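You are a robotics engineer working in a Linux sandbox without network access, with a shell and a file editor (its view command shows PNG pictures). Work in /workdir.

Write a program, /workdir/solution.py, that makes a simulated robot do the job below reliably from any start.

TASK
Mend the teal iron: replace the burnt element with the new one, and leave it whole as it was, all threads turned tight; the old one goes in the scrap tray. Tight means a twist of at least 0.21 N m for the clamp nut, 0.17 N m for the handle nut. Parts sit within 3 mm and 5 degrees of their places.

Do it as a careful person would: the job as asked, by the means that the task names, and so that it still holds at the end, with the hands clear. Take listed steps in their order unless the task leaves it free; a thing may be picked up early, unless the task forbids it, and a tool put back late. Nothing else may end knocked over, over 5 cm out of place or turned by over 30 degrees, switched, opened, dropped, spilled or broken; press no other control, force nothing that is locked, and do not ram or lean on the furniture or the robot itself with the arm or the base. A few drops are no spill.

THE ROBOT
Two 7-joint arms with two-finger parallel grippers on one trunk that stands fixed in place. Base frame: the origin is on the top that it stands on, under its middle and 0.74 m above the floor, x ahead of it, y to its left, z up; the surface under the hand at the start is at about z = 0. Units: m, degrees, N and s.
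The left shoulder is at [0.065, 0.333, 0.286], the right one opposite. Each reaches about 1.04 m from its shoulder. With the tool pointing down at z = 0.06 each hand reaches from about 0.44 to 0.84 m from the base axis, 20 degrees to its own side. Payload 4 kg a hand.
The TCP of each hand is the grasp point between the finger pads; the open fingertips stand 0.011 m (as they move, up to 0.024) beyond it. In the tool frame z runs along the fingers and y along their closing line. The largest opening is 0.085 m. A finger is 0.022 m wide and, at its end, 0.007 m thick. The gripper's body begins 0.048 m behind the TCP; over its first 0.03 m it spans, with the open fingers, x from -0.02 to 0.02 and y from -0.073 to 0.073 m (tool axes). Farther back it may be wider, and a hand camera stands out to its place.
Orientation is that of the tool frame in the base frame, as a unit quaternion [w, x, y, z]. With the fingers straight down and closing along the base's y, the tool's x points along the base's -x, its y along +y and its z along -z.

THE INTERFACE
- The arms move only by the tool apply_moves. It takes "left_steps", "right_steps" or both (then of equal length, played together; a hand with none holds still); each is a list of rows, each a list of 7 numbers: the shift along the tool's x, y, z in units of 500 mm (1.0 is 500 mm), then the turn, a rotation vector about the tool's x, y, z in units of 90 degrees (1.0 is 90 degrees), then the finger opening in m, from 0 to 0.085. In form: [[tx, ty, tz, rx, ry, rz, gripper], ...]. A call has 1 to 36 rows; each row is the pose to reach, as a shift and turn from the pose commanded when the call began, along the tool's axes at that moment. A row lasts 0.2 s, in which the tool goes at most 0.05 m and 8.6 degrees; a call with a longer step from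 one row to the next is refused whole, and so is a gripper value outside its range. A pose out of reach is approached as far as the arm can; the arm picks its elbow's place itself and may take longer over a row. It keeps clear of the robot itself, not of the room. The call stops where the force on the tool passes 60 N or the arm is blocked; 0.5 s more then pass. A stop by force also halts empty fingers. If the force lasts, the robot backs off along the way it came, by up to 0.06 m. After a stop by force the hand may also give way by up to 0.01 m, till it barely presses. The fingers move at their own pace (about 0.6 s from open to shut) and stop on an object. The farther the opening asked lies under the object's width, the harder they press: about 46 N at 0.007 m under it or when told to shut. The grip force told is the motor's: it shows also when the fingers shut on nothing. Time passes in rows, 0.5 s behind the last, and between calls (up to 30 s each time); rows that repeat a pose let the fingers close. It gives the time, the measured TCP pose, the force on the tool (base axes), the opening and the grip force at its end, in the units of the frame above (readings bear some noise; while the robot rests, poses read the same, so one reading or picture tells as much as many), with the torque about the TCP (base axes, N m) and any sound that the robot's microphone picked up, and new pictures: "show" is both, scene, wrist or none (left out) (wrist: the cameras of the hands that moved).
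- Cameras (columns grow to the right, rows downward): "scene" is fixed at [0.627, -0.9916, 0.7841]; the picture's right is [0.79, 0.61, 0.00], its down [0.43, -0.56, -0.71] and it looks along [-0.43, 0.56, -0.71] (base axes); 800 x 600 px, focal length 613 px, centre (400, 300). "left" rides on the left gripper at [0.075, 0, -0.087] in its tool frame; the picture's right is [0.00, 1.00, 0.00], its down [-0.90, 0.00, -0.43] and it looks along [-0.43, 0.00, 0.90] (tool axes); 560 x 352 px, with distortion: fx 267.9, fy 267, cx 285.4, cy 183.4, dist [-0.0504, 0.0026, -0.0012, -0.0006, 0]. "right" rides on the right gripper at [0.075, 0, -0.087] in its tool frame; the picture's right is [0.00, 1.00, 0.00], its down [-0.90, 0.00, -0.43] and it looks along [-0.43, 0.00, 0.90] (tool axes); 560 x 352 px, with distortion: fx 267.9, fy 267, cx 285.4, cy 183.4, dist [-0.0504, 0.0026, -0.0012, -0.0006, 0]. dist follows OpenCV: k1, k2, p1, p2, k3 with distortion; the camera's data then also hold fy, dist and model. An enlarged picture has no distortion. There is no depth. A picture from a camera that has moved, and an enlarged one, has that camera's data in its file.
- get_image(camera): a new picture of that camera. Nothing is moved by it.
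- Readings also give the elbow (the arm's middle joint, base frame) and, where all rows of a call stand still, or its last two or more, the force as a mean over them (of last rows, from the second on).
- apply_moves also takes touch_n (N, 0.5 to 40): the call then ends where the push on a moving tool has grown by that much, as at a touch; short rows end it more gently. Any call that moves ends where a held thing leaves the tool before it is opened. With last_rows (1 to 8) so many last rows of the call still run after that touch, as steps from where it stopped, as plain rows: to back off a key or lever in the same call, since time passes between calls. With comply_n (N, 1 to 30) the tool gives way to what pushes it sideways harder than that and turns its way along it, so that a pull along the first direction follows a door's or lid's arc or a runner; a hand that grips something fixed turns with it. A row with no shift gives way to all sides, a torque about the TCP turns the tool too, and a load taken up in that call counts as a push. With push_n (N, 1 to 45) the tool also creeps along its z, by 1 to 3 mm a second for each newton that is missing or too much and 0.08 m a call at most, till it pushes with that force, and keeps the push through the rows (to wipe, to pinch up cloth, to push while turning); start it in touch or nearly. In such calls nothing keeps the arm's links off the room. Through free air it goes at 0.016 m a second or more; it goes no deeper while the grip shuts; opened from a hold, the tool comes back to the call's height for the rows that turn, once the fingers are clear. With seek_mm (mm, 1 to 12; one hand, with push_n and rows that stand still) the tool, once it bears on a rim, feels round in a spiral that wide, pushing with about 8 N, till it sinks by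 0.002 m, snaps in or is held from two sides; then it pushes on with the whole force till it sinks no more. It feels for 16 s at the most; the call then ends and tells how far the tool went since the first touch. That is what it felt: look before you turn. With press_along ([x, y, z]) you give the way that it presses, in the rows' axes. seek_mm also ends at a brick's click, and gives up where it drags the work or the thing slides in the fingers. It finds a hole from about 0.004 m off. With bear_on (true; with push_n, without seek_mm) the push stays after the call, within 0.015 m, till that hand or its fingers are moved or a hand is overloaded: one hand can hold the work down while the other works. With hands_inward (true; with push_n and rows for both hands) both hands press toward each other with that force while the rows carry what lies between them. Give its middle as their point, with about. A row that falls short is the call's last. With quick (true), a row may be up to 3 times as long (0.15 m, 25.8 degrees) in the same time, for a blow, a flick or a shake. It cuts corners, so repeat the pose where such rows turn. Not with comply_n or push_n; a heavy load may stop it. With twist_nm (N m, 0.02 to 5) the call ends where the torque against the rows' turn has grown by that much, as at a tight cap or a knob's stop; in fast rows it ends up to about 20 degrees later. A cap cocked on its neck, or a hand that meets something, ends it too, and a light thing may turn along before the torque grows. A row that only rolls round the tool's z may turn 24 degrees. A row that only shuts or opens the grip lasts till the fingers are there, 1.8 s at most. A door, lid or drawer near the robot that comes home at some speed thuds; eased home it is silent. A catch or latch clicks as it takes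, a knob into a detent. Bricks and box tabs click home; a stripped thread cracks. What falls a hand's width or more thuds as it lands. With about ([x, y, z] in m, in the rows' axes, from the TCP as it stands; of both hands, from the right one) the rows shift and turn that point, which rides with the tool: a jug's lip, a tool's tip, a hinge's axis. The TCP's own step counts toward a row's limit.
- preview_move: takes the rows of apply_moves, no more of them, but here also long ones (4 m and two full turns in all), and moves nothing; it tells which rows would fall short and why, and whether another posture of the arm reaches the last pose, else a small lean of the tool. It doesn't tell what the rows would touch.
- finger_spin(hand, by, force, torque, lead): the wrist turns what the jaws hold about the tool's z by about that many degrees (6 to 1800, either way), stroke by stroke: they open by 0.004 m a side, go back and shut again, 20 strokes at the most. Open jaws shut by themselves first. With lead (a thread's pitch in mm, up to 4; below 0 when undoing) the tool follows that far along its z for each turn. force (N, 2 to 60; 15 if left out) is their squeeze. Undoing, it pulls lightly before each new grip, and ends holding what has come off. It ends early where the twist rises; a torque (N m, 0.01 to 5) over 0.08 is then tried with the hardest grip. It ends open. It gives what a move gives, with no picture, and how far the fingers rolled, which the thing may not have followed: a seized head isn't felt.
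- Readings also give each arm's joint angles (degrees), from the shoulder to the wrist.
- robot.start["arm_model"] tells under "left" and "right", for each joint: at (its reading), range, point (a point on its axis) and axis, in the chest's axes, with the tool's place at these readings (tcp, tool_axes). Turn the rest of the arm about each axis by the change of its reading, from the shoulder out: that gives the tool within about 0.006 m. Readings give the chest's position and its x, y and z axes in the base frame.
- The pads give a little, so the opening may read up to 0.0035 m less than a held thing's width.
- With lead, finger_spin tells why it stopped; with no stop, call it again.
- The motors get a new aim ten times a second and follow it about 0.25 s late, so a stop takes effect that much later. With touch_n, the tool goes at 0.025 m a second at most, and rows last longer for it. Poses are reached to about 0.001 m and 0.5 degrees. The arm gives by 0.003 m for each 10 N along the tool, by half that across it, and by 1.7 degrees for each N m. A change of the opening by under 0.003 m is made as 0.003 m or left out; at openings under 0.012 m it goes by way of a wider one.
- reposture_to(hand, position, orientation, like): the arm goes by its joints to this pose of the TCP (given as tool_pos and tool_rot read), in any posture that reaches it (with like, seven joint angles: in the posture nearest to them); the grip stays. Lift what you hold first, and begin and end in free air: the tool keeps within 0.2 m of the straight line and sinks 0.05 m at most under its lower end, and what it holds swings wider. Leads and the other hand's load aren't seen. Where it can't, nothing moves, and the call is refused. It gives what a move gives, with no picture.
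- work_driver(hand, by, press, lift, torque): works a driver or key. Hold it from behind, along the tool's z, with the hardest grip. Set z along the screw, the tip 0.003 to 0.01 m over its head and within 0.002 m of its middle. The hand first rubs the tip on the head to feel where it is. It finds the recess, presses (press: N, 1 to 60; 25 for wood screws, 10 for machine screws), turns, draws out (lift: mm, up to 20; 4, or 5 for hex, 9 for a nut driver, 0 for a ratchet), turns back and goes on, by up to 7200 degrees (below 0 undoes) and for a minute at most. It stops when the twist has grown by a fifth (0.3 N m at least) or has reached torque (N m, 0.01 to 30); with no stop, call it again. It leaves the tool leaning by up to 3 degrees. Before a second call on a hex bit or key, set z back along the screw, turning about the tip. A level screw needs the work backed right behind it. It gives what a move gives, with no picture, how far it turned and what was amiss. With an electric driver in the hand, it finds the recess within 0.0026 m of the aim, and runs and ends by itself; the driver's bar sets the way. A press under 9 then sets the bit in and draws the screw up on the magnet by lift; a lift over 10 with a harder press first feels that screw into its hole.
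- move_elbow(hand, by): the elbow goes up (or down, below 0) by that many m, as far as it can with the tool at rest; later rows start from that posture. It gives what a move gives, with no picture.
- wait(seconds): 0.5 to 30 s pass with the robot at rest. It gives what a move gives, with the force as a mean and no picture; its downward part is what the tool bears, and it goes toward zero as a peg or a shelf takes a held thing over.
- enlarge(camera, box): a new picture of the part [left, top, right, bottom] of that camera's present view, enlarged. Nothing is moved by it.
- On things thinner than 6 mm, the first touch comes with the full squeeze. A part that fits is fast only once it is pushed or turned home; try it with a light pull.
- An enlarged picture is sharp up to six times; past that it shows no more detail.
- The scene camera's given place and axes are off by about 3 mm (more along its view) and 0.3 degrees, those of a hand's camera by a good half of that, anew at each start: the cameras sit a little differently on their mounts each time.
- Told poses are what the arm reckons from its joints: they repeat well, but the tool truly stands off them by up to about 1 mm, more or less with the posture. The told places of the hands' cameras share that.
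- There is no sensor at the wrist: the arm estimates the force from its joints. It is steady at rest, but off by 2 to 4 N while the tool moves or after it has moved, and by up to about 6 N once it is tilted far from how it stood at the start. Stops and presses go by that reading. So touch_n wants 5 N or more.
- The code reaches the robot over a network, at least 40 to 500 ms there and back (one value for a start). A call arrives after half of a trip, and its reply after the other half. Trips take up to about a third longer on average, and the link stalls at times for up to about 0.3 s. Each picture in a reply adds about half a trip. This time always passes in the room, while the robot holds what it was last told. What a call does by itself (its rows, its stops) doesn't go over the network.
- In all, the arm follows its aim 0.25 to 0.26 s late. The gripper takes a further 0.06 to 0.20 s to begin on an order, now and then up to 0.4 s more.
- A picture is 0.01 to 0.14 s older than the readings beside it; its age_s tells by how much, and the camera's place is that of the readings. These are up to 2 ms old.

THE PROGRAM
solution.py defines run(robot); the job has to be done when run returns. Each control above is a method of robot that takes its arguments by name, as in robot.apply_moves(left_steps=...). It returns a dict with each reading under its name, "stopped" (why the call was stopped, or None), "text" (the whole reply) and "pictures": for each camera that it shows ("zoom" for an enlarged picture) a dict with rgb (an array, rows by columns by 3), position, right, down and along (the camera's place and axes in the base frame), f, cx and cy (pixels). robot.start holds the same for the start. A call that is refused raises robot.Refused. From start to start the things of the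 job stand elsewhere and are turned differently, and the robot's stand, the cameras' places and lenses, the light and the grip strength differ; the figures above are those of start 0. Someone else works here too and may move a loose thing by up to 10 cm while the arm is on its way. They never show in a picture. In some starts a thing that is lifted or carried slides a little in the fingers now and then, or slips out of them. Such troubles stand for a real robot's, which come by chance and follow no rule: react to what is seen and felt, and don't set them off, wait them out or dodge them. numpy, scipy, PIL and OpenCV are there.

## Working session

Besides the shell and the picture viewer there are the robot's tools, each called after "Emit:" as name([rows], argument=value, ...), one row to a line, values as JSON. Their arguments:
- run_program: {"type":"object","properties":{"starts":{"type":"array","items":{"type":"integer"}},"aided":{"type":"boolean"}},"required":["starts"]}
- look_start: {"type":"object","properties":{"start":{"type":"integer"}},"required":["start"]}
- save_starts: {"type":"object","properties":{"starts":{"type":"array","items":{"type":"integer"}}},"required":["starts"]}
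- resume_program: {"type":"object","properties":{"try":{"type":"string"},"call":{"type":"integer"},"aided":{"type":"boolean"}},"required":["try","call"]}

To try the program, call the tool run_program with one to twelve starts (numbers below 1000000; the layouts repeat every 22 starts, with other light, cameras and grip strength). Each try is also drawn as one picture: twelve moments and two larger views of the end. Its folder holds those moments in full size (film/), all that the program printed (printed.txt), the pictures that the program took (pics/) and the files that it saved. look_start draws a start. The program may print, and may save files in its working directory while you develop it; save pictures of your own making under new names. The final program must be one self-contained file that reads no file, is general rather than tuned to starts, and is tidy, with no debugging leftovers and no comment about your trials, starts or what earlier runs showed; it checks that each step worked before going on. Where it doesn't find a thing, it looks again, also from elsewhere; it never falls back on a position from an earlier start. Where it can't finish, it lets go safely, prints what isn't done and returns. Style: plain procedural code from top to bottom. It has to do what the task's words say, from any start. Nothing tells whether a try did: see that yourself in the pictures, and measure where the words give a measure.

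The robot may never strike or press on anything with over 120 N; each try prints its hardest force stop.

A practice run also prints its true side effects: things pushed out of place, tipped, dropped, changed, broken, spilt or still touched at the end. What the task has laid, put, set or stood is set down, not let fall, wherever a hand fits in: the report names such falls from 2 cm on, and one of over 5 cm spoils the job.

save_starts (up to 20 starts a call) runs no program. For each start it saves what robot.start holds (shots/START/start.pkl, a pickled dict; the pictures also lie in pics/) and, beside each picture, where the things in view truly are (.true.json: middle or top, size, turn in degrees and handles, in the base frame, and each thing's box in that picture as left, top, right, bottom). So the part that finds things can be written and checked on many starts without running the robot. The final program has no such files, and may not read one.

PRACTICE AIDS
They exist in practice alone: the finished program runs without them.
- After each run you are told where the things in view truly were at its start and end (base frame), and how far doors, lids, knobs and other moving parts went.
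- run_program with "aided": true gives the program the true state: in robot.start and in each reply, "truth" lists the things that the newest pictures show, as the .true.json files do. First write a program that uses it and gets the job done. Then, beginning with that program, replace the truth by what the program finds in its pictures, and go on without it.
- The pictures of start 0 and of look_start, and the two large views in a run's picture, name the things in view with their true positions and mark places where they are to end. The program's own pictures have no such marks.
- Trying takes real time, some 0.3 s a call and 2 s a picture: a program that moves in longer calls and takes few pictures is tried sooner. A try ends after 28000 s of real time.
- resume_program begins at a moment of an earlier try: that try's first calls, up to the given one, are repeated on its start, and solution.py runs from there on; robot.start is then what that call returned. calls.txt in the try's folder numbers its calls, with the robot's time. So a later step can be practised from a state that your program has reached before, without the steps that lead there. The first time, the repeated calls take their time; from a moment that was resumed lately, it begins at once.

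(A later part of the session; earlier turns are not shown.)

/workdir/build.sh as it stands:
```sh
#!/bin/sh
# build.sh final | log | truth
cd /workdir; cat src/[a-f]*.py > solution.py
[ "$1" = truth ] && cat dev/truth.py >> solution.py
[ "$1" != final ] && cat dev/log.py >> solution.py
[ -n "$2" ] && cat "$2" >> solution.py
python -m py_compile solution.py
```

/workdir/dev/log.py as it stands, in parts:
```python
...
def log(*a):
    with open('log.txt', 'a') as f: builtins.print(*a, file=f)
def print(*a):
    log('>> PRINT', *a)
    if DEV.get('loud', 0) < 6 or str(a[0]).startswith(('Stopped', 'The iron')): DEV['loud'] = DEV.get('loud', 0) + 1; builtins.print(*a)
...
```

```bash
cd /workdir && for s in 142 139 133 140; do echo == $s; awk '/bring knob bench/,/bring hood bench/' runs/057_start$s/log.txt | cut -c1-210 | grep -v "^##\|^@@\|^ " | sed -n 5,16p; done; cat > /tmp/k6.py <<'EOF'
import re,sys,glob,numpy as np
for p in sorted(glob.glob('/workdir/runs/05[37]*/log.txt')):
    L=open(p).read().split('\n'); big=[]
    for l in L:
        m=re.search(r'F\[([-\d.]+), ([-\d.]+), ([-\d.]+)\]',l)
        if m and np.linalg.norm([float(x) for x in m.groups()])>14 and 'push_n' not in l: big.append(l.split()[0]+':'+str(round(np.linalg.norm([float(x) for x in m.groups()]))))
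    print(p.split('/')[3],big)
EOF
python /tmp/k6.py
```

```text
== 142
252 [788] l apply6 {'touch_n': 6} p[0.1734, -0.4959, 0.084] a[-130.6, -55.3, 180.0] F[0.3, -0.8, 2.2] T-0.03 w0.0 q[65, 75, -4, 40, -60, 55, 98] row 6 (left hand): TOUCH 
253 [790] l apply5 {'push_n': 45, 'bear_on': True} p[0.1737, -0.4979, 0.0837] a[-131.8, -56.5, 181.0] F[-1.4, 13.9, 30.6] T-0.27 w0.0 q[64, 76, -5, 40, -60, 54, 100]  
254 [794] r repos0 {'like': [-72.0, 5.0, 0.0, 131.0, -5.0, 49.0, -35.0]} p[0.1501, -0.541, 0.1706] a[-110.3, 5.8, 180.0] F[1.3, 0.8, 1.0] T-0.19 w0.042 q[-70, 5, 2, 131, -5, 49, -34]  
255 [795] r apply1  p[0.1502, -0.5408, 0.1704] a[-110.8, 5.9, 180.0] F[0.8, 0.9, 1.2] T-0.15 w0.048 q[-70, 5, 2, 131, -5, 48, -35]  
257 [796] r apply1  p[0.1511, -0.5428, 0.1709] a[-110.8, 5.9, 180.0] F[1.2, 1.9, -0.3] T-0.32 w0.048 q[-70, 5, 2, 131, -5, 49, -35]  
258 [800] r apply5 {'touch_n': 6} p[0.1508, -0.5426, 0.0883] a[-110.8, 6.0, 180.0] F[0.3, 1.4, 1.6] T-0.01 w0.048 q[-73, 18, -1, 139, -7, 28, -32]  
259 [802] r apply1  p[0.1509, -0.5424, 0.089] a[-110.8, 5.9, 180.0] F[0.4, 1.4, 3.7] T-0.02 w0.0356 q[-73, 18, -1, 139, -7, 28, -32]  
260 [806] r apply18 {'touch_n': 36} p[0.1511, -0.5429, 0.1235] a[-110.7, 5.8, 180.1] F[0.5, -0.2, -1.8] T-0.11 w0.0356 q[-72, 12, 0, 136, -6, 37, -34]  ['heard: pop']
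261 [807] r apply1 {'touch_n': 10} p[0.1513, -0.5428, 0.1244] a[-110.8, 5.9, 180.0] F[0.5, 0.4, -1.7] T-0.1 w0.0356 q[-72, 12, 0, 136, -6, 37, -34]  
262 [809] l apply8  p[0.2198, -0.4379, 0.1001] a[-129.2, -53.8, 179.0] F[-0.8, -0.8, 2.1] T0.13 w0.0 q[58, 68, -6, 52, -58, 55, 104]  
263 [815] l repos0 {'like': [20.0, 0.0, 0.0, 55.0, 0.0, 100.0, 0.0]} p[0.4244, 0.1963, 0.6058] a[-20.2, -25.0, 180.0] F[-0.8, -0.9, -0.6] T0.1 w0.0 q[24, 0, 4, 55, 0, 100, 0]  
264 [817] r apply8  p[0.2804, -0.6919, 0.1235] a[-110.8, 5.9, 179.9] F[-0.6, 2.4, 1.6] T-0.32 w0.0356 q[-63, 31, -1, 102, -5, 51, -45]  
== 139
183 [730] l apply6 {'touch_n': 6} p[0.4519, -0.2421, 0.0836] a[-44.7, -55.5, 179.6] F[-2.3, 2.9, 1.0] T0.13 w0.0235 q[62, 51, 0, 107, -24, -35, 10] row 6 (left hand): TOUCH 
184 [732] l apply5 {'push_n': 45, 'bear_on': True} p[0.4523, -0.2431, 0.0832] a[-44.4, -57.3, 179.6] F[-12.0, 16.4, 37.2] T0.23 w0.0243 q[62, 52, 0, 108, -23, -38, 9]  
185 [735] r repos0 {'like': [4.0, 28.0, 0.0, 96.0, -4.0, 60.0, -37.0]} p[0.4893, -0.2787, 0.1701] a[-35.0, 6.0, 179.9] F[0.5, -1.4, 0.9] T-0.08 w0.0421 q[5, 28, 2, 96, -5, 60, -36]  
186 [736] r apply1  p[0.49, -0.2783, 0.1704] a[-35.0, 5.9, 180.1] F[-0.2, -1.6, 0.6] T-0.17 w0.0481 q[5, 28, 2, 96, -5, 60, -36]  
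188 [738] r apply1  p[0.4907, -0.2804, 0.1699] a[-35.0, 6.0, 180.0] F[0.7, -0.1, 2.0] T-0.07 w0.0481 q[5, 28, 2, 96, -5, 60, -36]  
189 [742] r apply5 {'touch_n': 6} p[0.4908, -0.2807, 0.0879] a[-35.0, 6.0, 180.0] F[1.6, -0.7, 0.3] T-0.05 w0.0481 q[5, 36, 1, 102, -6, 47, -34]  
190 [744] r apply1  p[0.4913, -0.2805, 0.0889] a[-34.9, 5.8, 180.1] F[0.9, -0.7, 1.3] T-0.07 w0.0356 q[5, 36, 1, 102, -6, 47, -34]  
191 [749] r apply18 {'touch_n': 36} p[0.4906, -0.28, 0.1237] a[-35.0, 5.9, 180.1] F[-1.4, -1.1, -0.4] T-0.31 w0.0356 q[5, 32, 2, 100, -6, 53, -35]  ['heard: pop']
192 [750] r apply1 {'touch_n': 10} p[0.4905, -0.2802, 0.1249] a[-35.0, 5.9, 180.1] F[0.1, -1.7, -0.1] T-0.23 w0.0356 q[5, 32, 2, 100, -6, 53, -35]  
193 [752] l apply8  p[0.4005, -0.1885, 0.1098] a[-45.5, -52.8, 180.4] F[-0.4, 1.4, -0.3] T0.05 w0.0235 q[64, 42, 0, 119, -26, -36, 10]  
194 [760] l repos0 {'like': [-10.0, 0.0, 0.0, 55.0, 0.0, 100.0, 0.0]} p[0.4418, 0.3952, 0.606] a[10.0, -24.9, 179.9] F[-0.1, -0.1, 1.2] T0.15 w0.0235 q[-1, 0, 9, 55, 0, 100, 0]  
195 [762] r apply8  p[0.4467, -0.4349, 0.1238] a[-35.0, 6.0, 180.0] F[0.8, -1.6, 1.1] T-0.21 w0.0356 q[-14, 29, 4, 105, -5, 51, -14]  
== 133
184 [720] l apply6 {'touch_n': 6} p[0.453, -0.2434, 0.0846] a[-44.7, -55.1, 180.0] F[0.8, -1.1, 2.2] T0.37 w0.0236 q[62, 51, 1, 106, -25, -33, 11] row 6 (left hand): TOUCH 
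185 [722] l apply5 {'push_n': 45, 'bear_on': True} p[0.4525, -0.2438, 0.0837] a[-44.5, -57.4, 179.8] F[-10.1, 12.2, 36.9] T0.55 w0.0244 q[62, 52, 0, 107, -24, -38, 9]  
186 [725] r repos0 {'like': [4.0, 28.0, -0.0, 96.0, -4.0, 60.0, -36.0]} p[0.4903, -0.2801, 0.17] a[-34.6, 5.9, 179.8] F[0.4, -2.2, 1.3] T0.13 w0.042 q[4, 28, 1, 96, -4, 60, -36]  
187 [727] r apply1  p[0.4903, -0.28, 0.1705] a[-34.6, 5.9, 179.8] F[0.4, -2.3, 1.2] T0.12 w0.048 q[4, 28, 1, 96, -4, 60, -36]  
189 [728] r apply1  p[0.4903, -0.28, 0.1704] a[-34.6, 5.9, 179.8] F[0.3, -2.2, 1.3] T0.12 w0.048 q[4, 28, 1, 96, -4, 60, -36]  
190 [732] r apply5 {'touch_n': 6} p[0.4907, -0.2807, 0.0884] a[-34.6, 5.9, 179.8] F[-0.2, -1.4, 0.8] T0.0 w0.048 q[4, 36, 0, 102, -5, 48, -35]  
191 [734] r apply1  p[0.4915, -0.28, 0.0891] a[-34.5, 5.8, 180.0] F[2.3, 0.5, 1.4] T0.07 w0.0356 q[4, 36, 0, 102, -5, 47, -35]  
192 [738] r apply18 {'touch_n': 36} p[0.4911, -0.2813, 0.1239] a[-34.5, 5.8, 180.0] F[-0.3, -0.2, 1.1] T-0.02 w0.0356 q[4, 32, 1, 100, -5, 53, -35]  ['heard: pop']
193 [739] r apply1 {'touch_n': 10} p[0.4904, -0.2813, 0.1249] a[-34.5, 5.8, 180.0] F[0.1, -0.3, 1.2] T-0.01 w0.0356 q[4, 32, 1, 100, -5, 53, -35]  
194 [742] l apply8  p[0.4006, -0.1922, 0.1105] a[-44.6, -52.6, 180.0] F[0.7, -3.1, 0.6] T0.4 w0.0236 q[65, 42, 1, 118, -28, -35, 10]  
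195 [750] l repos0 {'like': [-10.0, 0.0, 0.0, 55.0, 0.0, 100.0, 0.0]} p[0.4422, 0.3961, 0.6062] a[9.9, -24.9, 180.1] F[0.2, -1.2, -0.4] T0.15 w0.0236 q[1, 0, 11, 55, 0, 100, 0]  
196 [752] r apply6  p[0.3915, -0.3506, 0.1243] a[-34.5, 6.1, 180.0] F[-1.6, -1.4, 0.8] T-0.03 w0.0356 q[-5, 22, 1, 118, -5, 45, -24]  
== 140
215 [731] r apply6  p[0.2012, -0.391, 0.0894] a[91.0, -55.0, 180.3] F[-3.0, -0.7, -0.4] T-0.54 w0.0245 q[-84, 50, -27, 125, -6, 58, 154]  
216 [733] r apply6 {'touch_n': 6} p[0.2012, -0.3913, 0.0847] a[91.0, -55.1, 180.2] F[-3.4, 0.0, 0.1] T-0.61 w0.0245 q[-84, 51, -26, 125, -7, 57, 155] row 5 (right hand): TOUCH 
217 [734] r apply5 {'push_n': 45, 'bear_on': True} p[0.2011, -0.3918, 0.084] a[91.0, -56.4, 180.2] F[-0.2, -6.6, 42.7] T-0.58 w0.0245 q[-84, 52, -25, 124, -6, 58, 155]  
218 [739] l repos0 {'like': [78.0, 41.0, -0.0, 78.0, -1.0, 37.0, 1.0]} p[0.1988, -0.3339, 0.17] a[-78.9, -24.1, 180.1] F[1.7, 0.3, -0.8] T-0.12 w0.042 q[78, 41, -1, 78, 0, 37, 1]  
219 [740] l apply1  p[0.1989, -0.3338, 0.1703] a[-78.9, -24.1, 180.1] F[2.0, 0.2, -1.0] T-0.13 w0.0479 q[78, 41, -1, 78, 0, 37, 1]  
221 [741] l apply1  p[0.1989, -0.3338, 0.1702] a[-78.8, -24.1, 180.1] F[2.0, 0.2, -1.0] T-0.14 w0.0479 q[78, 41, -1, 78, 0, 37, 1]  
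222 [745] l apply5 {'touch_n': 6} p[0.1983, -0.3327, 0.0894] a[-78.9, -24.1, 180.1] F[0.8, -0.5, -0.4] T-0.02 w0.0479 q[78, 47, -1, 82, 1, 26, 0]  
223 [746] l apply1  p[0.1988, -0.3324, 0.0891] a[-78.8, -24.1, 180.3] F[1.0, -0.2, -0.3] T0.04 w0.0357 q[78, 47, -1, 82, 1, 26, 0]  
224 [750] l apply18 {'touch_n': 36} p[0.1988, -0.3328, 0.1245] a[-78.9, -24.1, 180.2] F[1.0, 0.3, -1.7] T-0.28 w0.0357 q[78, 44, -1, 81, 1, 31, 0]  ['heard: pop']
225 [751] l apply1 {'touch_n': 10} p[0.1988, -0.3329, 0.1259] a[-78.9, -24.1, 180.2] F[1.1, 0.3, -1.6] T-0.33 w0.0357 q[78, 44, -1, 81, 1, 31, 0]  
226 [753] r apply7  p[0.2039, -0.4631, 0.127] a[91.5, -53.5, 179.8] F[-3.8, 0.2, -0.9] T-0.61 w0.0245 q[-87, 46, -26, 113, -5, 73, 154]  
227 [761] r repos0 {'like': [-80.0, 0.0, 0.0, 55.0, 0.0, 100.0, 0.0]} p[0.1283, -0.7121, 0.6063] a[-79.8, -24.8, 179.8] F[0.3, 0.1, -0.6] T0.03 w0.0245 q[-78, 0, 2, 55, 0, 100, 0]  
053_start134 ['586:20']
053_start136 ['517:18']
053_start142 []
053_start145 []
053_start146 ['522:20']
053_start152 ['514:22']
057_start133 ['506:20']
057_start139 ['477:18']
057_start140 ['527:22']
057_start142 []
```

```bash
cd /workdir && ./build.sh final && cmp solution.py /tmp/final_v3.py && echo same; wc solution.py; python3 -c "import ast;ast.parse(open('/workdir/solution.py').read())"; grep -n "open(\|pickle\|truth" solution.py
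```

```text
same
 2058 12577 97809 solution.py
```

Emit:
run_program(starts=[154,157,163,166,172])

```text
start 154: the program ran to its end; ended at 2552 s after 924 calls; force stops 0; side effects: none; picture: runs/058_start154/film.png
truly, at the start (base frame, m): new element middle [0.24, -0.272, 0.012], turned 48.0 degrees; iron hood middle [0.15, -0.538, 0.039], turned 90.0 degrees; iron handle middle [0.15, -0.542, 0.091], turned 90.0 degrees; heat knob middle [0.15, -0.542, 0.069], turned 90.0 degrees; handle nut middle [0.15, -0.599, 0.127], turned 90.0 degrees; handle nut middle [0.15, -0.485, 0.127], turned 90.0 degrees; scrap tray top [0.176, -0.749, 0.004], turned 99.0 degrees; red reel middle [0.25, -0.045, 0.021], turned -90.0 degrees; blue reel middle [0.25, -0.12, 0.021], turned -90.0 degrees; scrap tray middle [0.176, -0.749, 0.011], turned 99.0 degrees; soleplate middle [0.15, -0.531, 0.07], turned 90.0 degrees; leaflet middle [-0.17, -0.553, 0.133], turned 99.0 degrees; yellow bobbin middle [0.26, 0.025, 0.006], turned -90.0 degrees; green reel middle [0.175, -0.045, 0.021], turned -90.0 degrees; yellow reel middle [0.175, -0.12, 0.021], turned -90.0 degrees; grip pillar middle [0.07, -0.93, 0.023], turned -90.0 degrees
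truly, at the end (base frame, m): iron hood middle [0.151, -0.538, 0.039], turned 89.0 degrees; iron handle middle [0.152, -0.544, 0.091], turned 89.0 degrees; heat knob middle [0.151, -0.543, 0.069], turned 88.0 degrees; handle nut middle [0.15, -0.6, 0.127], turned 62.0 degrees; handle nut middle [0.152, -0.486, 0.127], turned 67.0 degrees; burnt element middle [0.177, -0.75, 0.016], turned 8.0 degrees; scrap tray top [0.176, -0.749, 0.004], turned 99.0 degrees
Trying again, as the right hand met something on its way down.
The iron is mended.

start 157: the program ran to its end; ended at 2213 s after 681 calls; force stops 0; side effects: none; picture: runs/058_start157/film.png
truly, at the start (base frame, m): new element middle [0.362, -0.027, 0.012], turned -77.0 degrees; iron hood middle [0.486, -0.275, 0.039], turned 135.0 degrees; iron handle middle [0.489, -0.278, 0.091], turned 135.0 degrees; heat knob middle [0.489, -0.278, 0.069], turned 135.0 degrees; handle nut middle [0.529, -0.318, 0.127], turned 135.0 degrees; handle nut middle [0.449, -0.238, 0.127], turned 135.0 degrees; scrap tray top [0.681, -0.428, 0.004], turned 145.0 degrees; leaflet middle [0.383, -0.53, 0.133], turned 144.0 degrees; scrap tray middle [0.681, -0.428, 0.011], turned 145.0 degrees; grip pillar middle [0.706, -0.609, 0.023], turned -45.0 degrees; soleplate middle [0.481, -0.27, 0.07], turned 135.0 degrees; reel pin middle [0.205, -0.057, 0.044], turned -45.0 degrees; wooden grip middle [0.671, -0.694, 0.012], turned 135.0 degrees; blue reel middle [0.261, 0.091, 0.021], turned -45.0 degrees; brass nut middle [0.756, -0.559, 0.007], turned -45.0 degrees; yellow reel middle [0.208, 0.038, 0.021], turned -45.0 degrees
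truly, at the end (base frame, m): new element middle [0.489, -0.276, 0.028], turned 135.0 degrees; iron hood middle [0.488, -0.274, 0.039], turned 135.0 degrees; iron handle middle [0.49, -0.276, 0.091], turned 134.0 degrees; heat knob middle [0.49, -0.278, 0.069], turned 133.0 degrees; handle nut middle [0.53, -0.318, 0.127], turned -130.0 degrees; handle nut middle [0.45, -0.237, 0.127], turned 118.0 degrees; burnt element middle [0.683, -0.428, 0.016], turned 56.0 degrees; scrap tray top [0.681, -0.428, 0.004], turned 145.0 degrees
Trying again, as the hood has slid in the fingers.
The iron is mended.

start 163: the program ran to its end; ended at 78 s after 36 calls; force stops 0; side effects: none; picture: runs/058_start163/film.png
truly, at the start (base frame, m): new element middle [0.311, -0.116, 0.012], turned 81.0 degrees; iron hood middle [0.2, -0.338, 0.039], turned 90.0 degrees; iron handle middle [0.2, -0.342, 0.091], turned 90.0 degrees; heat knob middle [0.2, -0.342, 0.069], turned 90.0 degrees; handle nut middle [0.2, -0.399, 0.127], turned 90.0 degrees; handle nut middle [0.2, -0.285, 0.127], turned 90.0 degrees; scrap tray top [0.215, -0.552, 0.004], turned 85.0 degrees; scrap tray middle [0.215, -0.552, 0.011], turned 85.0 degrees; cockerel latch middle [0.29, -0.74, 0.037], turned 90.0 degrees; blue reel middle [0.3, 0.08, 0.021], turned -90.0 degrees; soleplate middle [0.2, -0.33, 0.07], turned 90.0 degrees
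truly, at the end (base frame, m): new element middle [0.311, -0.116, 0.012], turned 81.0 degrees; iron hood middle [0.2, -0.338, 0.039], turned 90.0 degrees; iron handle middle [0.2, -0.342, 0.091], turned 90.0 degrees; heat knob middle [0.2, -0.342, 0.069], turned 90.0 degrees; handle nut middle [0.2, -0.399, 0.127], turned 90.0 degrees; handle nut middle [0.2, -0.285, 0.127], turned 90.0 degrees; scrap tray top [0.215, -0.552, 0.004], turned 85.0 degrees; soleplate middle [0.2, -0.33, 0.07], turned 90.0 degrees; scrap tray middle [0.215, -0.552, 0.011], turned 85.0 degrees; leaflet middle [-0.136, -0.322, 0.133], turned 82.0 degrees; reel pin middle [0.155, 0.015, 0.044], turned -90.0 degrees; brass nut middle [0.19, -0.73, 0.007], turned -90.0 degrees; grip pillar middle [0.12, -0.73, 0.023], turned -90.0 degrees; cockerel latch middle [0.29, -0.74, 0.037], turned 90.0 degrees; reel pin middle [0.155, 0.065, 0.044], turned -90.0 degrees
Trying again, as the right arm finds no way: it found no way there; nothing moved.
Trying again, as the right arm finds no way: it found no way there; nothing moved.
Stopped, as the right arm finds no way: it found no way there; nothing moved. Not done: take the rear nut off; take the front nut off; take the handle off; take the knob off; take the hood off; take the clamp nut off; take the plate off; scrap the burnt element; fit the new element; fit the plate; fit the clamp nut; fit the hood; fit the knob; fit the handle; fit the front nut; fit the rear nut.

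start 166: the program ran to its end; ended at 2380 s after 728 calls; force stops 0; side effects: none; picture: runs/058_start166/film.png
truly, at the start (base frame, m): new element middle [0.206, -0.036, 0.012], turned -150.0 degrees; iron hood middle [0.2, -0.288, 0.039], turned 90.0 degrees; iron handle middle [0.2, -0.292, 0.091], turned 90.0 degrees; heat knob middle [0.2, -0.292, 0.069], turned 90.0 degrees; handle nut middle [0.2, -0.349, 0.127], turned 90.0 degrees; handle nut middle [0.2, -0.235, 0.127], turned 90.0 degrees; scrap tray top [0.178, -0.506, 0.004], turned 73.0 degrees; cockerel latch middle [0.29, -0.69, 0.037], turned 90.0 degrees; hinge pin middle [0.291, -0.77, 0.012], turned 90.0 degrees; draught damper middle [0.29, -0.854, 0.029], turned 90.0 degrees; brass nut middle [0.19, -0.68, 0.007], turned -90.0 degrees; scrap tray middle [0.178, -0.506, 0.011], turned 73.0 degrees; grip pillar middle [0.12, -0.68, 0.023], turned -90.0 degrees; blue reel middle [0.3, 0.13, 0.021], turned -90.0 degrees; grip pillar middle [0.12, -0.75, 0.023], turned -90.0 degrees
truly, at the end (base frame, m): new element middle [0.2, -0.29, 0.027], turned 88.0 degrees; iron hood middle [0.2, -0.288, 0.039], turned 89.0 degrees; iron handle middle [0.2, -0.291, 0.091], turned 89.0 degrees; heat knob middle [0.2, -0.291, 0.069], turned 88.0 degrees; handle nut middle [0.199, -0.348, 0.127], turned 55.0 degrees; handle nut middle [0.201, -0.234, 0.127], turned 66.0 degrees; burnt element middle [0.178, -0.508, 0.016], turned 164.0 degrees; scrap tray top [0.178, -0.506, 0.004], turned 73.0 degrees
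Trying again, as the fingers did not close on the front nut.
The iron is mended.

start 172: the program ran to its end; ended at 2103 s after 641 calls; force stops 0; side effects: none; picture: runs/058_start172/film.png
truly, at the start (base frame, m): new element middle [0.185, 0.045, 0.012], turned -177.0 degrees; iron hood middle [0.2, -0.238, 0.039], turned 90.0 degrees; iron handle middle [0.2, -0.242, 0.091], turned 90.0 degrees; heat knob middle [0.2, -0.242, 0.069], turned 90.0 degrees; handle nut middle [0.2, -0.299, 0.127], turned 90.0 degrees; handle nut middle [0.2, -0.185, 0.127], turned 90.0 degrees; cockerel latch middle [0.29, -0.64, 0.037], turned 90.0 degrees; scrap tray middle [0.225, -0.49, 0.011], turned 104.0 degrees; hinge pin middle [0.29, -0.72, 0.012], turned 90.0 degrees; brass nut middle [0.19, -0.7, 0.007], turned -90.0 degrees; grip pillar middle [0.12, -0.63, 0.023], turned -90.0 degrees; soleplate middle [0.2, -0.231, 0.07], turned 90.0 degrees; draught damper middle [0.29, -0.804, 0.029], turned 90.0 degrees; blue reel middle [0.3, 0.18, 0.021], turned -90.0 degrees; grip pillar middle [0.12, -0.7, 0.023], turned -90.0 degrees
truly, at the end (base frame, m): iron hood middle [0.2, -0.235, 0.039], turned 89.0 degrees; iron handle middle [0.199, -0.241, 0.091], turned 88.0 degrees; heat knob middle [0.2, -0.241, 0.069], turned 88.0 degrees; handle nut middle [0.198, -0.298, 0.127], turned 54.0 degrees; handle nut middle [0.201, -0.184, 0.127], turned 59.0 degrees; burnt element middle [0.222, -0.49, 0.016], turned -166.0 degrees; scrap tray top [0.225, -0.49, 0.004], turned 104.0 degrees
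The iron is mended.
```

```bash
cd /workdir; cat runs/058_start163/calls.txt | cut -c1-260; ls runs/058_start163; grep -n "finds no way" solution.py
```

```text
1 0.2 s enlarge
2 11.8 s reposture_to
3 20.1 s reposture_to
4 20.3 s enlarge
5 25.7 s reposture_to
6 26.7 s apply_moves
7 26.9 s enlarge
8 30.8 s reposture_to
9 31.1 s enlarge
10 35.3 s reposture_to
11 35.6 s enlarge
12 39.9 s reposture_to
13 40.2 s enlarge
14 44.6 s reposture_to
15 44.8 s enlarge
16 49.1 s reposture_to
17 49.4 s enlarge
18 57.9 s reposture_to
19 67.3 s reposture_to
20 68.3 s apply_moves
21 68.5 s enlarge
22 70.5 s reposture_to
23 71.8 s reposture_to
24 73.3 s reposture_to
25 74.5 s reposture_to
26 76.0 s reposture_to
27 77.2 s reposture_to
calls.txt
film
film.png
pics
printed.txt
solution.py
988:            raise Trouble('the %s arm finds no way: %s' % (hand, refusal))
```

View /workdir/runs/058_start163/film.png

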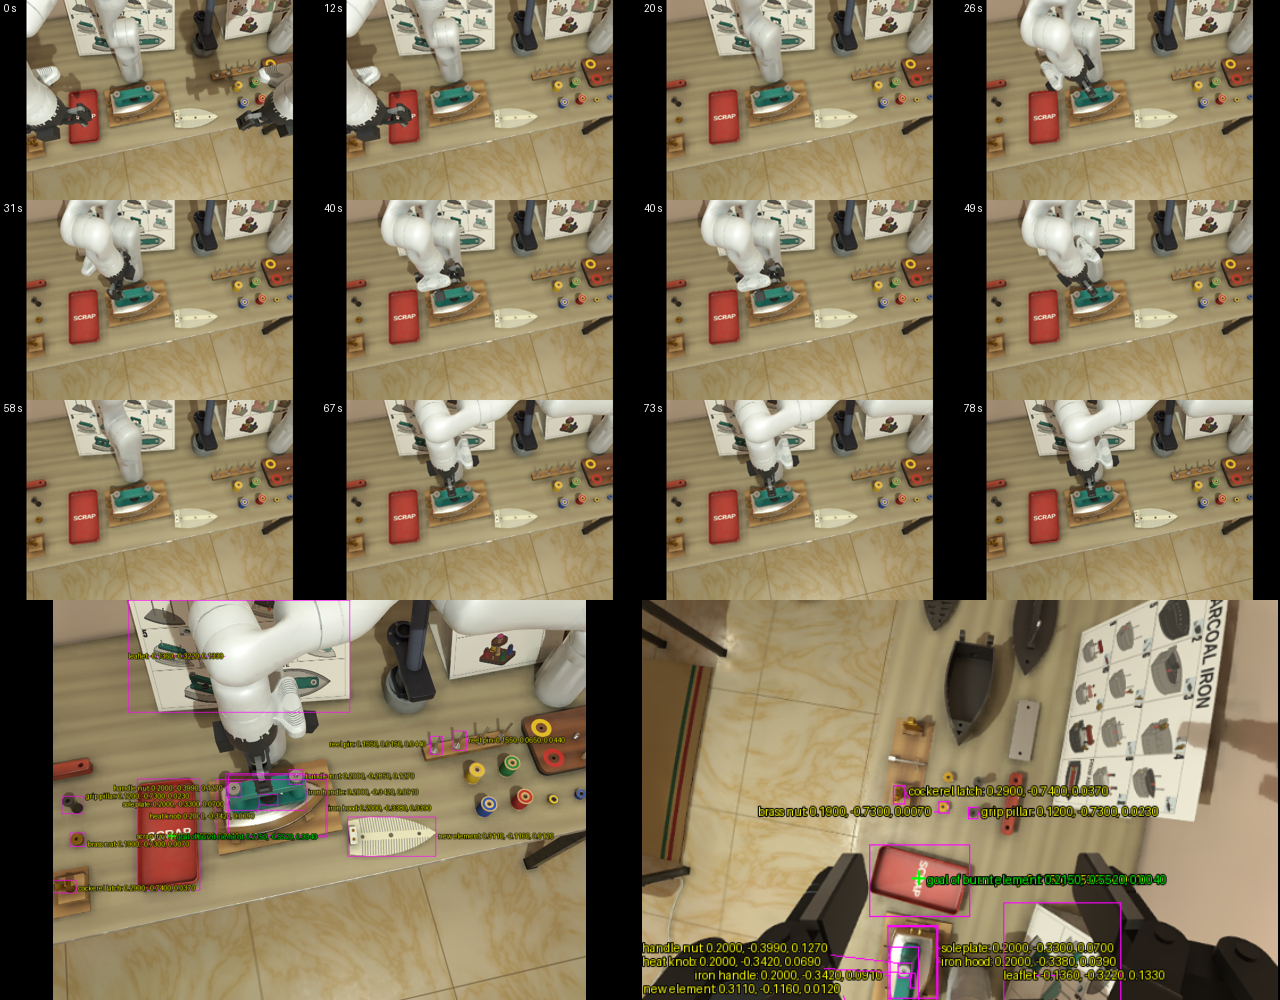

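```bash
cd /workdir; cat src/d_move.py
```

```text
# ---------------------------------------------------------------- moving

def command(control, **arguments):
    """Call one of the robot's controls and keep its readings."""
    reply = getattr(NOW['robot'], control)(**arguments)
    NOW.update(reply)
    return reply


def tool(hand):
    T = np.eye(4)
    T[:3, :3], T[:3, 3] = Rotation.from_quat(np.roll(NOW[hand + '_tool_rot'], -1)).as_matrix(), NOW[hand + '_tool_pos']
    return T


def follow_hand(hand):
    PLACE[ARM[hand]['part']] = tool(hand) @ np.linalg.inv(ARM[hand]['hold'])


def play(hand, keys, opening=None, **options):
    """Send the poses as rows; tell whether the touch, twist or push that the options ask for ended them."""
    arm = ARM[hand]
    openings = np.broadcast_to(arm['opening'] if opening is None else opening, len(keys))
    for first in range(0, len(keys), 36):
        batch, before = np.array(keys[first:first + 36]), arm['told']
        T = np.linalg.inv(matrices(before)) @ matrices(batch)
        rows = np.c_[T[:, :3, 3] / 0.5, Rotation.from_matrix(T[:, :3, :3]).as_rotvec(degrees=True) / 90,
                     openings[first:first + 36]]
        reply = command('apply_moves', **{hand + '_steps': rows.tolist()}, **options)
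        short = 'out of reach' in reply['text']
        arm.update(told=batch[-1], opening=rows[-1, 6])
        if "row's line" in reply['text']:
            way, gone = batch[-1] - before, NOW[hand + '_tool_pos'] - before[:3]
            arm['told'] = before + way * (gone @ way[:3]) / (way[:3] @ way[:3] + 1e-12)
        elif reply['stopped'] or short or 'push_n' in options:
            arm['told'] = numbers(tool(hand), batch[len(batch) // 2])
        empty = NOW[hand + '_gripper_width'] < 0.008 or NOW[hand + '_grasp_force'] < 12
        if arm['hold'] is not None and (empty or '(%s hand): the held thing left' % hand in reply['text']):
            follow_hand(hand)
            arm['hold'] = None
            raise Dropped('the %s has slipped out of the fingers' % arm['part'])
        if 'left the tool' in reply['text'] and not options:
            return glide(hand, keys[-1:], opening=openings[-1])
        if short or reply['stopped'] and not options:
            raise Trouble('the %s hand was stopped: %s' % (hand, reply['stopped'] or 'out of reach'))
        if reply['stopped']:
            return True
    return False


def glide(hand, keys, step=0.025, turn=7, opening=None, **options):
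    return play(hand, divided(np.array([[ARM[hand]['told'], *keys]]), step, turn)[0, 1:], opening, **options)


def set_fingers(hand, opening):
    play(hand, [ARM[hand]['told']], opening)


def feel(hand, goal, step=0.02, force=6, near=0.):
    """Go toward a pose till the hand meets something, and give the way that is left.

    Farther off than near, a touch counts only if it is felt twice at the same place."""
    left = np.inf
    while glide(hand, [goal], step, touch_n=force):
        before, left = left, np.linalg.norm((goal - ARM[hand]['told'])[:3])
        if left < near or before - left < 0.0015:
            return left
    return 0.


def push(hand, force, **options):
    """Press straight down with that force."""
    down = matrices(ARM[hand]['told'])[2, :3] * -1
    play(hand, [ARM[hand]['told']] * 5, push_n=force, press_along=down.tolist(), **options)


def swing(hand, goal, halvings=2):
    """Go straight in the joints to a posture; a long way goes in halves."""
    start, T = joints(hand), forward(hand, goal[None])[0][0]
    try:
        reply = command('reposture_to', hand=hand, position=T[:3, 3].tolist(), like=np.degrees(goal).tolist(),
                        orientation=np.roll(Rotation.from_matrix(T[:3, :3]).as_quat(), 1).tolist())
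    except NOW['robot'].Refused as refusal:
        if not halvings:
            raise Trouble('the %s arm finds no way: %s' % (hand, refusal))
        swing(hand, (start + goal) / 2, halvings - 1)
        return swing(hand, goal, halvings - 1)
    ARM[hand]['told'] = numbers(tool(hand) if reply['stopped'] else T)
    if reply['stopped']:
        raise Trouble('the %s arm was stopped: %s' % (hand, reply['stopped']))


def rolled(hand, angle):
    """Turn the last joint alone, if the robot lets it; tell whether it did."""
    try:
        swing(hand, np.r_[joints(hand)[:6], angle], 0)
    except Trouble:
        return False
    return True


def travel(hand, posture):
    """Go to a posture through free air, planning anew wherever the arm has left the planned way."""
    far, way = OTHER[hand], [posture] if np.abs(joints(hand) - posture).max() > 0.03 else []
    for _ in range(20):
        if not way:
            return
        cloud = eased(hand, obstacles(hand, other=(joints(far), ARM[far]['opening'])))
        if not joint_line_clear(hand, joints(hand), way[0], cloud):
            way = plan_travel(hand, posture, cloud)
        swing(hand, way.pop(0))
    raise Trouble('the %s arm does not get there' % hand)


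def rest(hand):
    if np.abs(joints(hand) - ARM[hand]['rest']).max() > 0.2:
        travel(hand, ARM[hand]['rest'])


def begin(route, opening, alone=True):
    """Bring a hand to the first pose of its route, with the other one out of the way."""
    hand = route['hand']
    if alone:
        rest(OTHER[hand])
    travel(hand, route['posture'])
    ARM[hand]['told'] = numbers(matrices(ARM[hand]['told']), route['keys'][0])
    glide(hand, route['keys'][:1], opening=opening)
```

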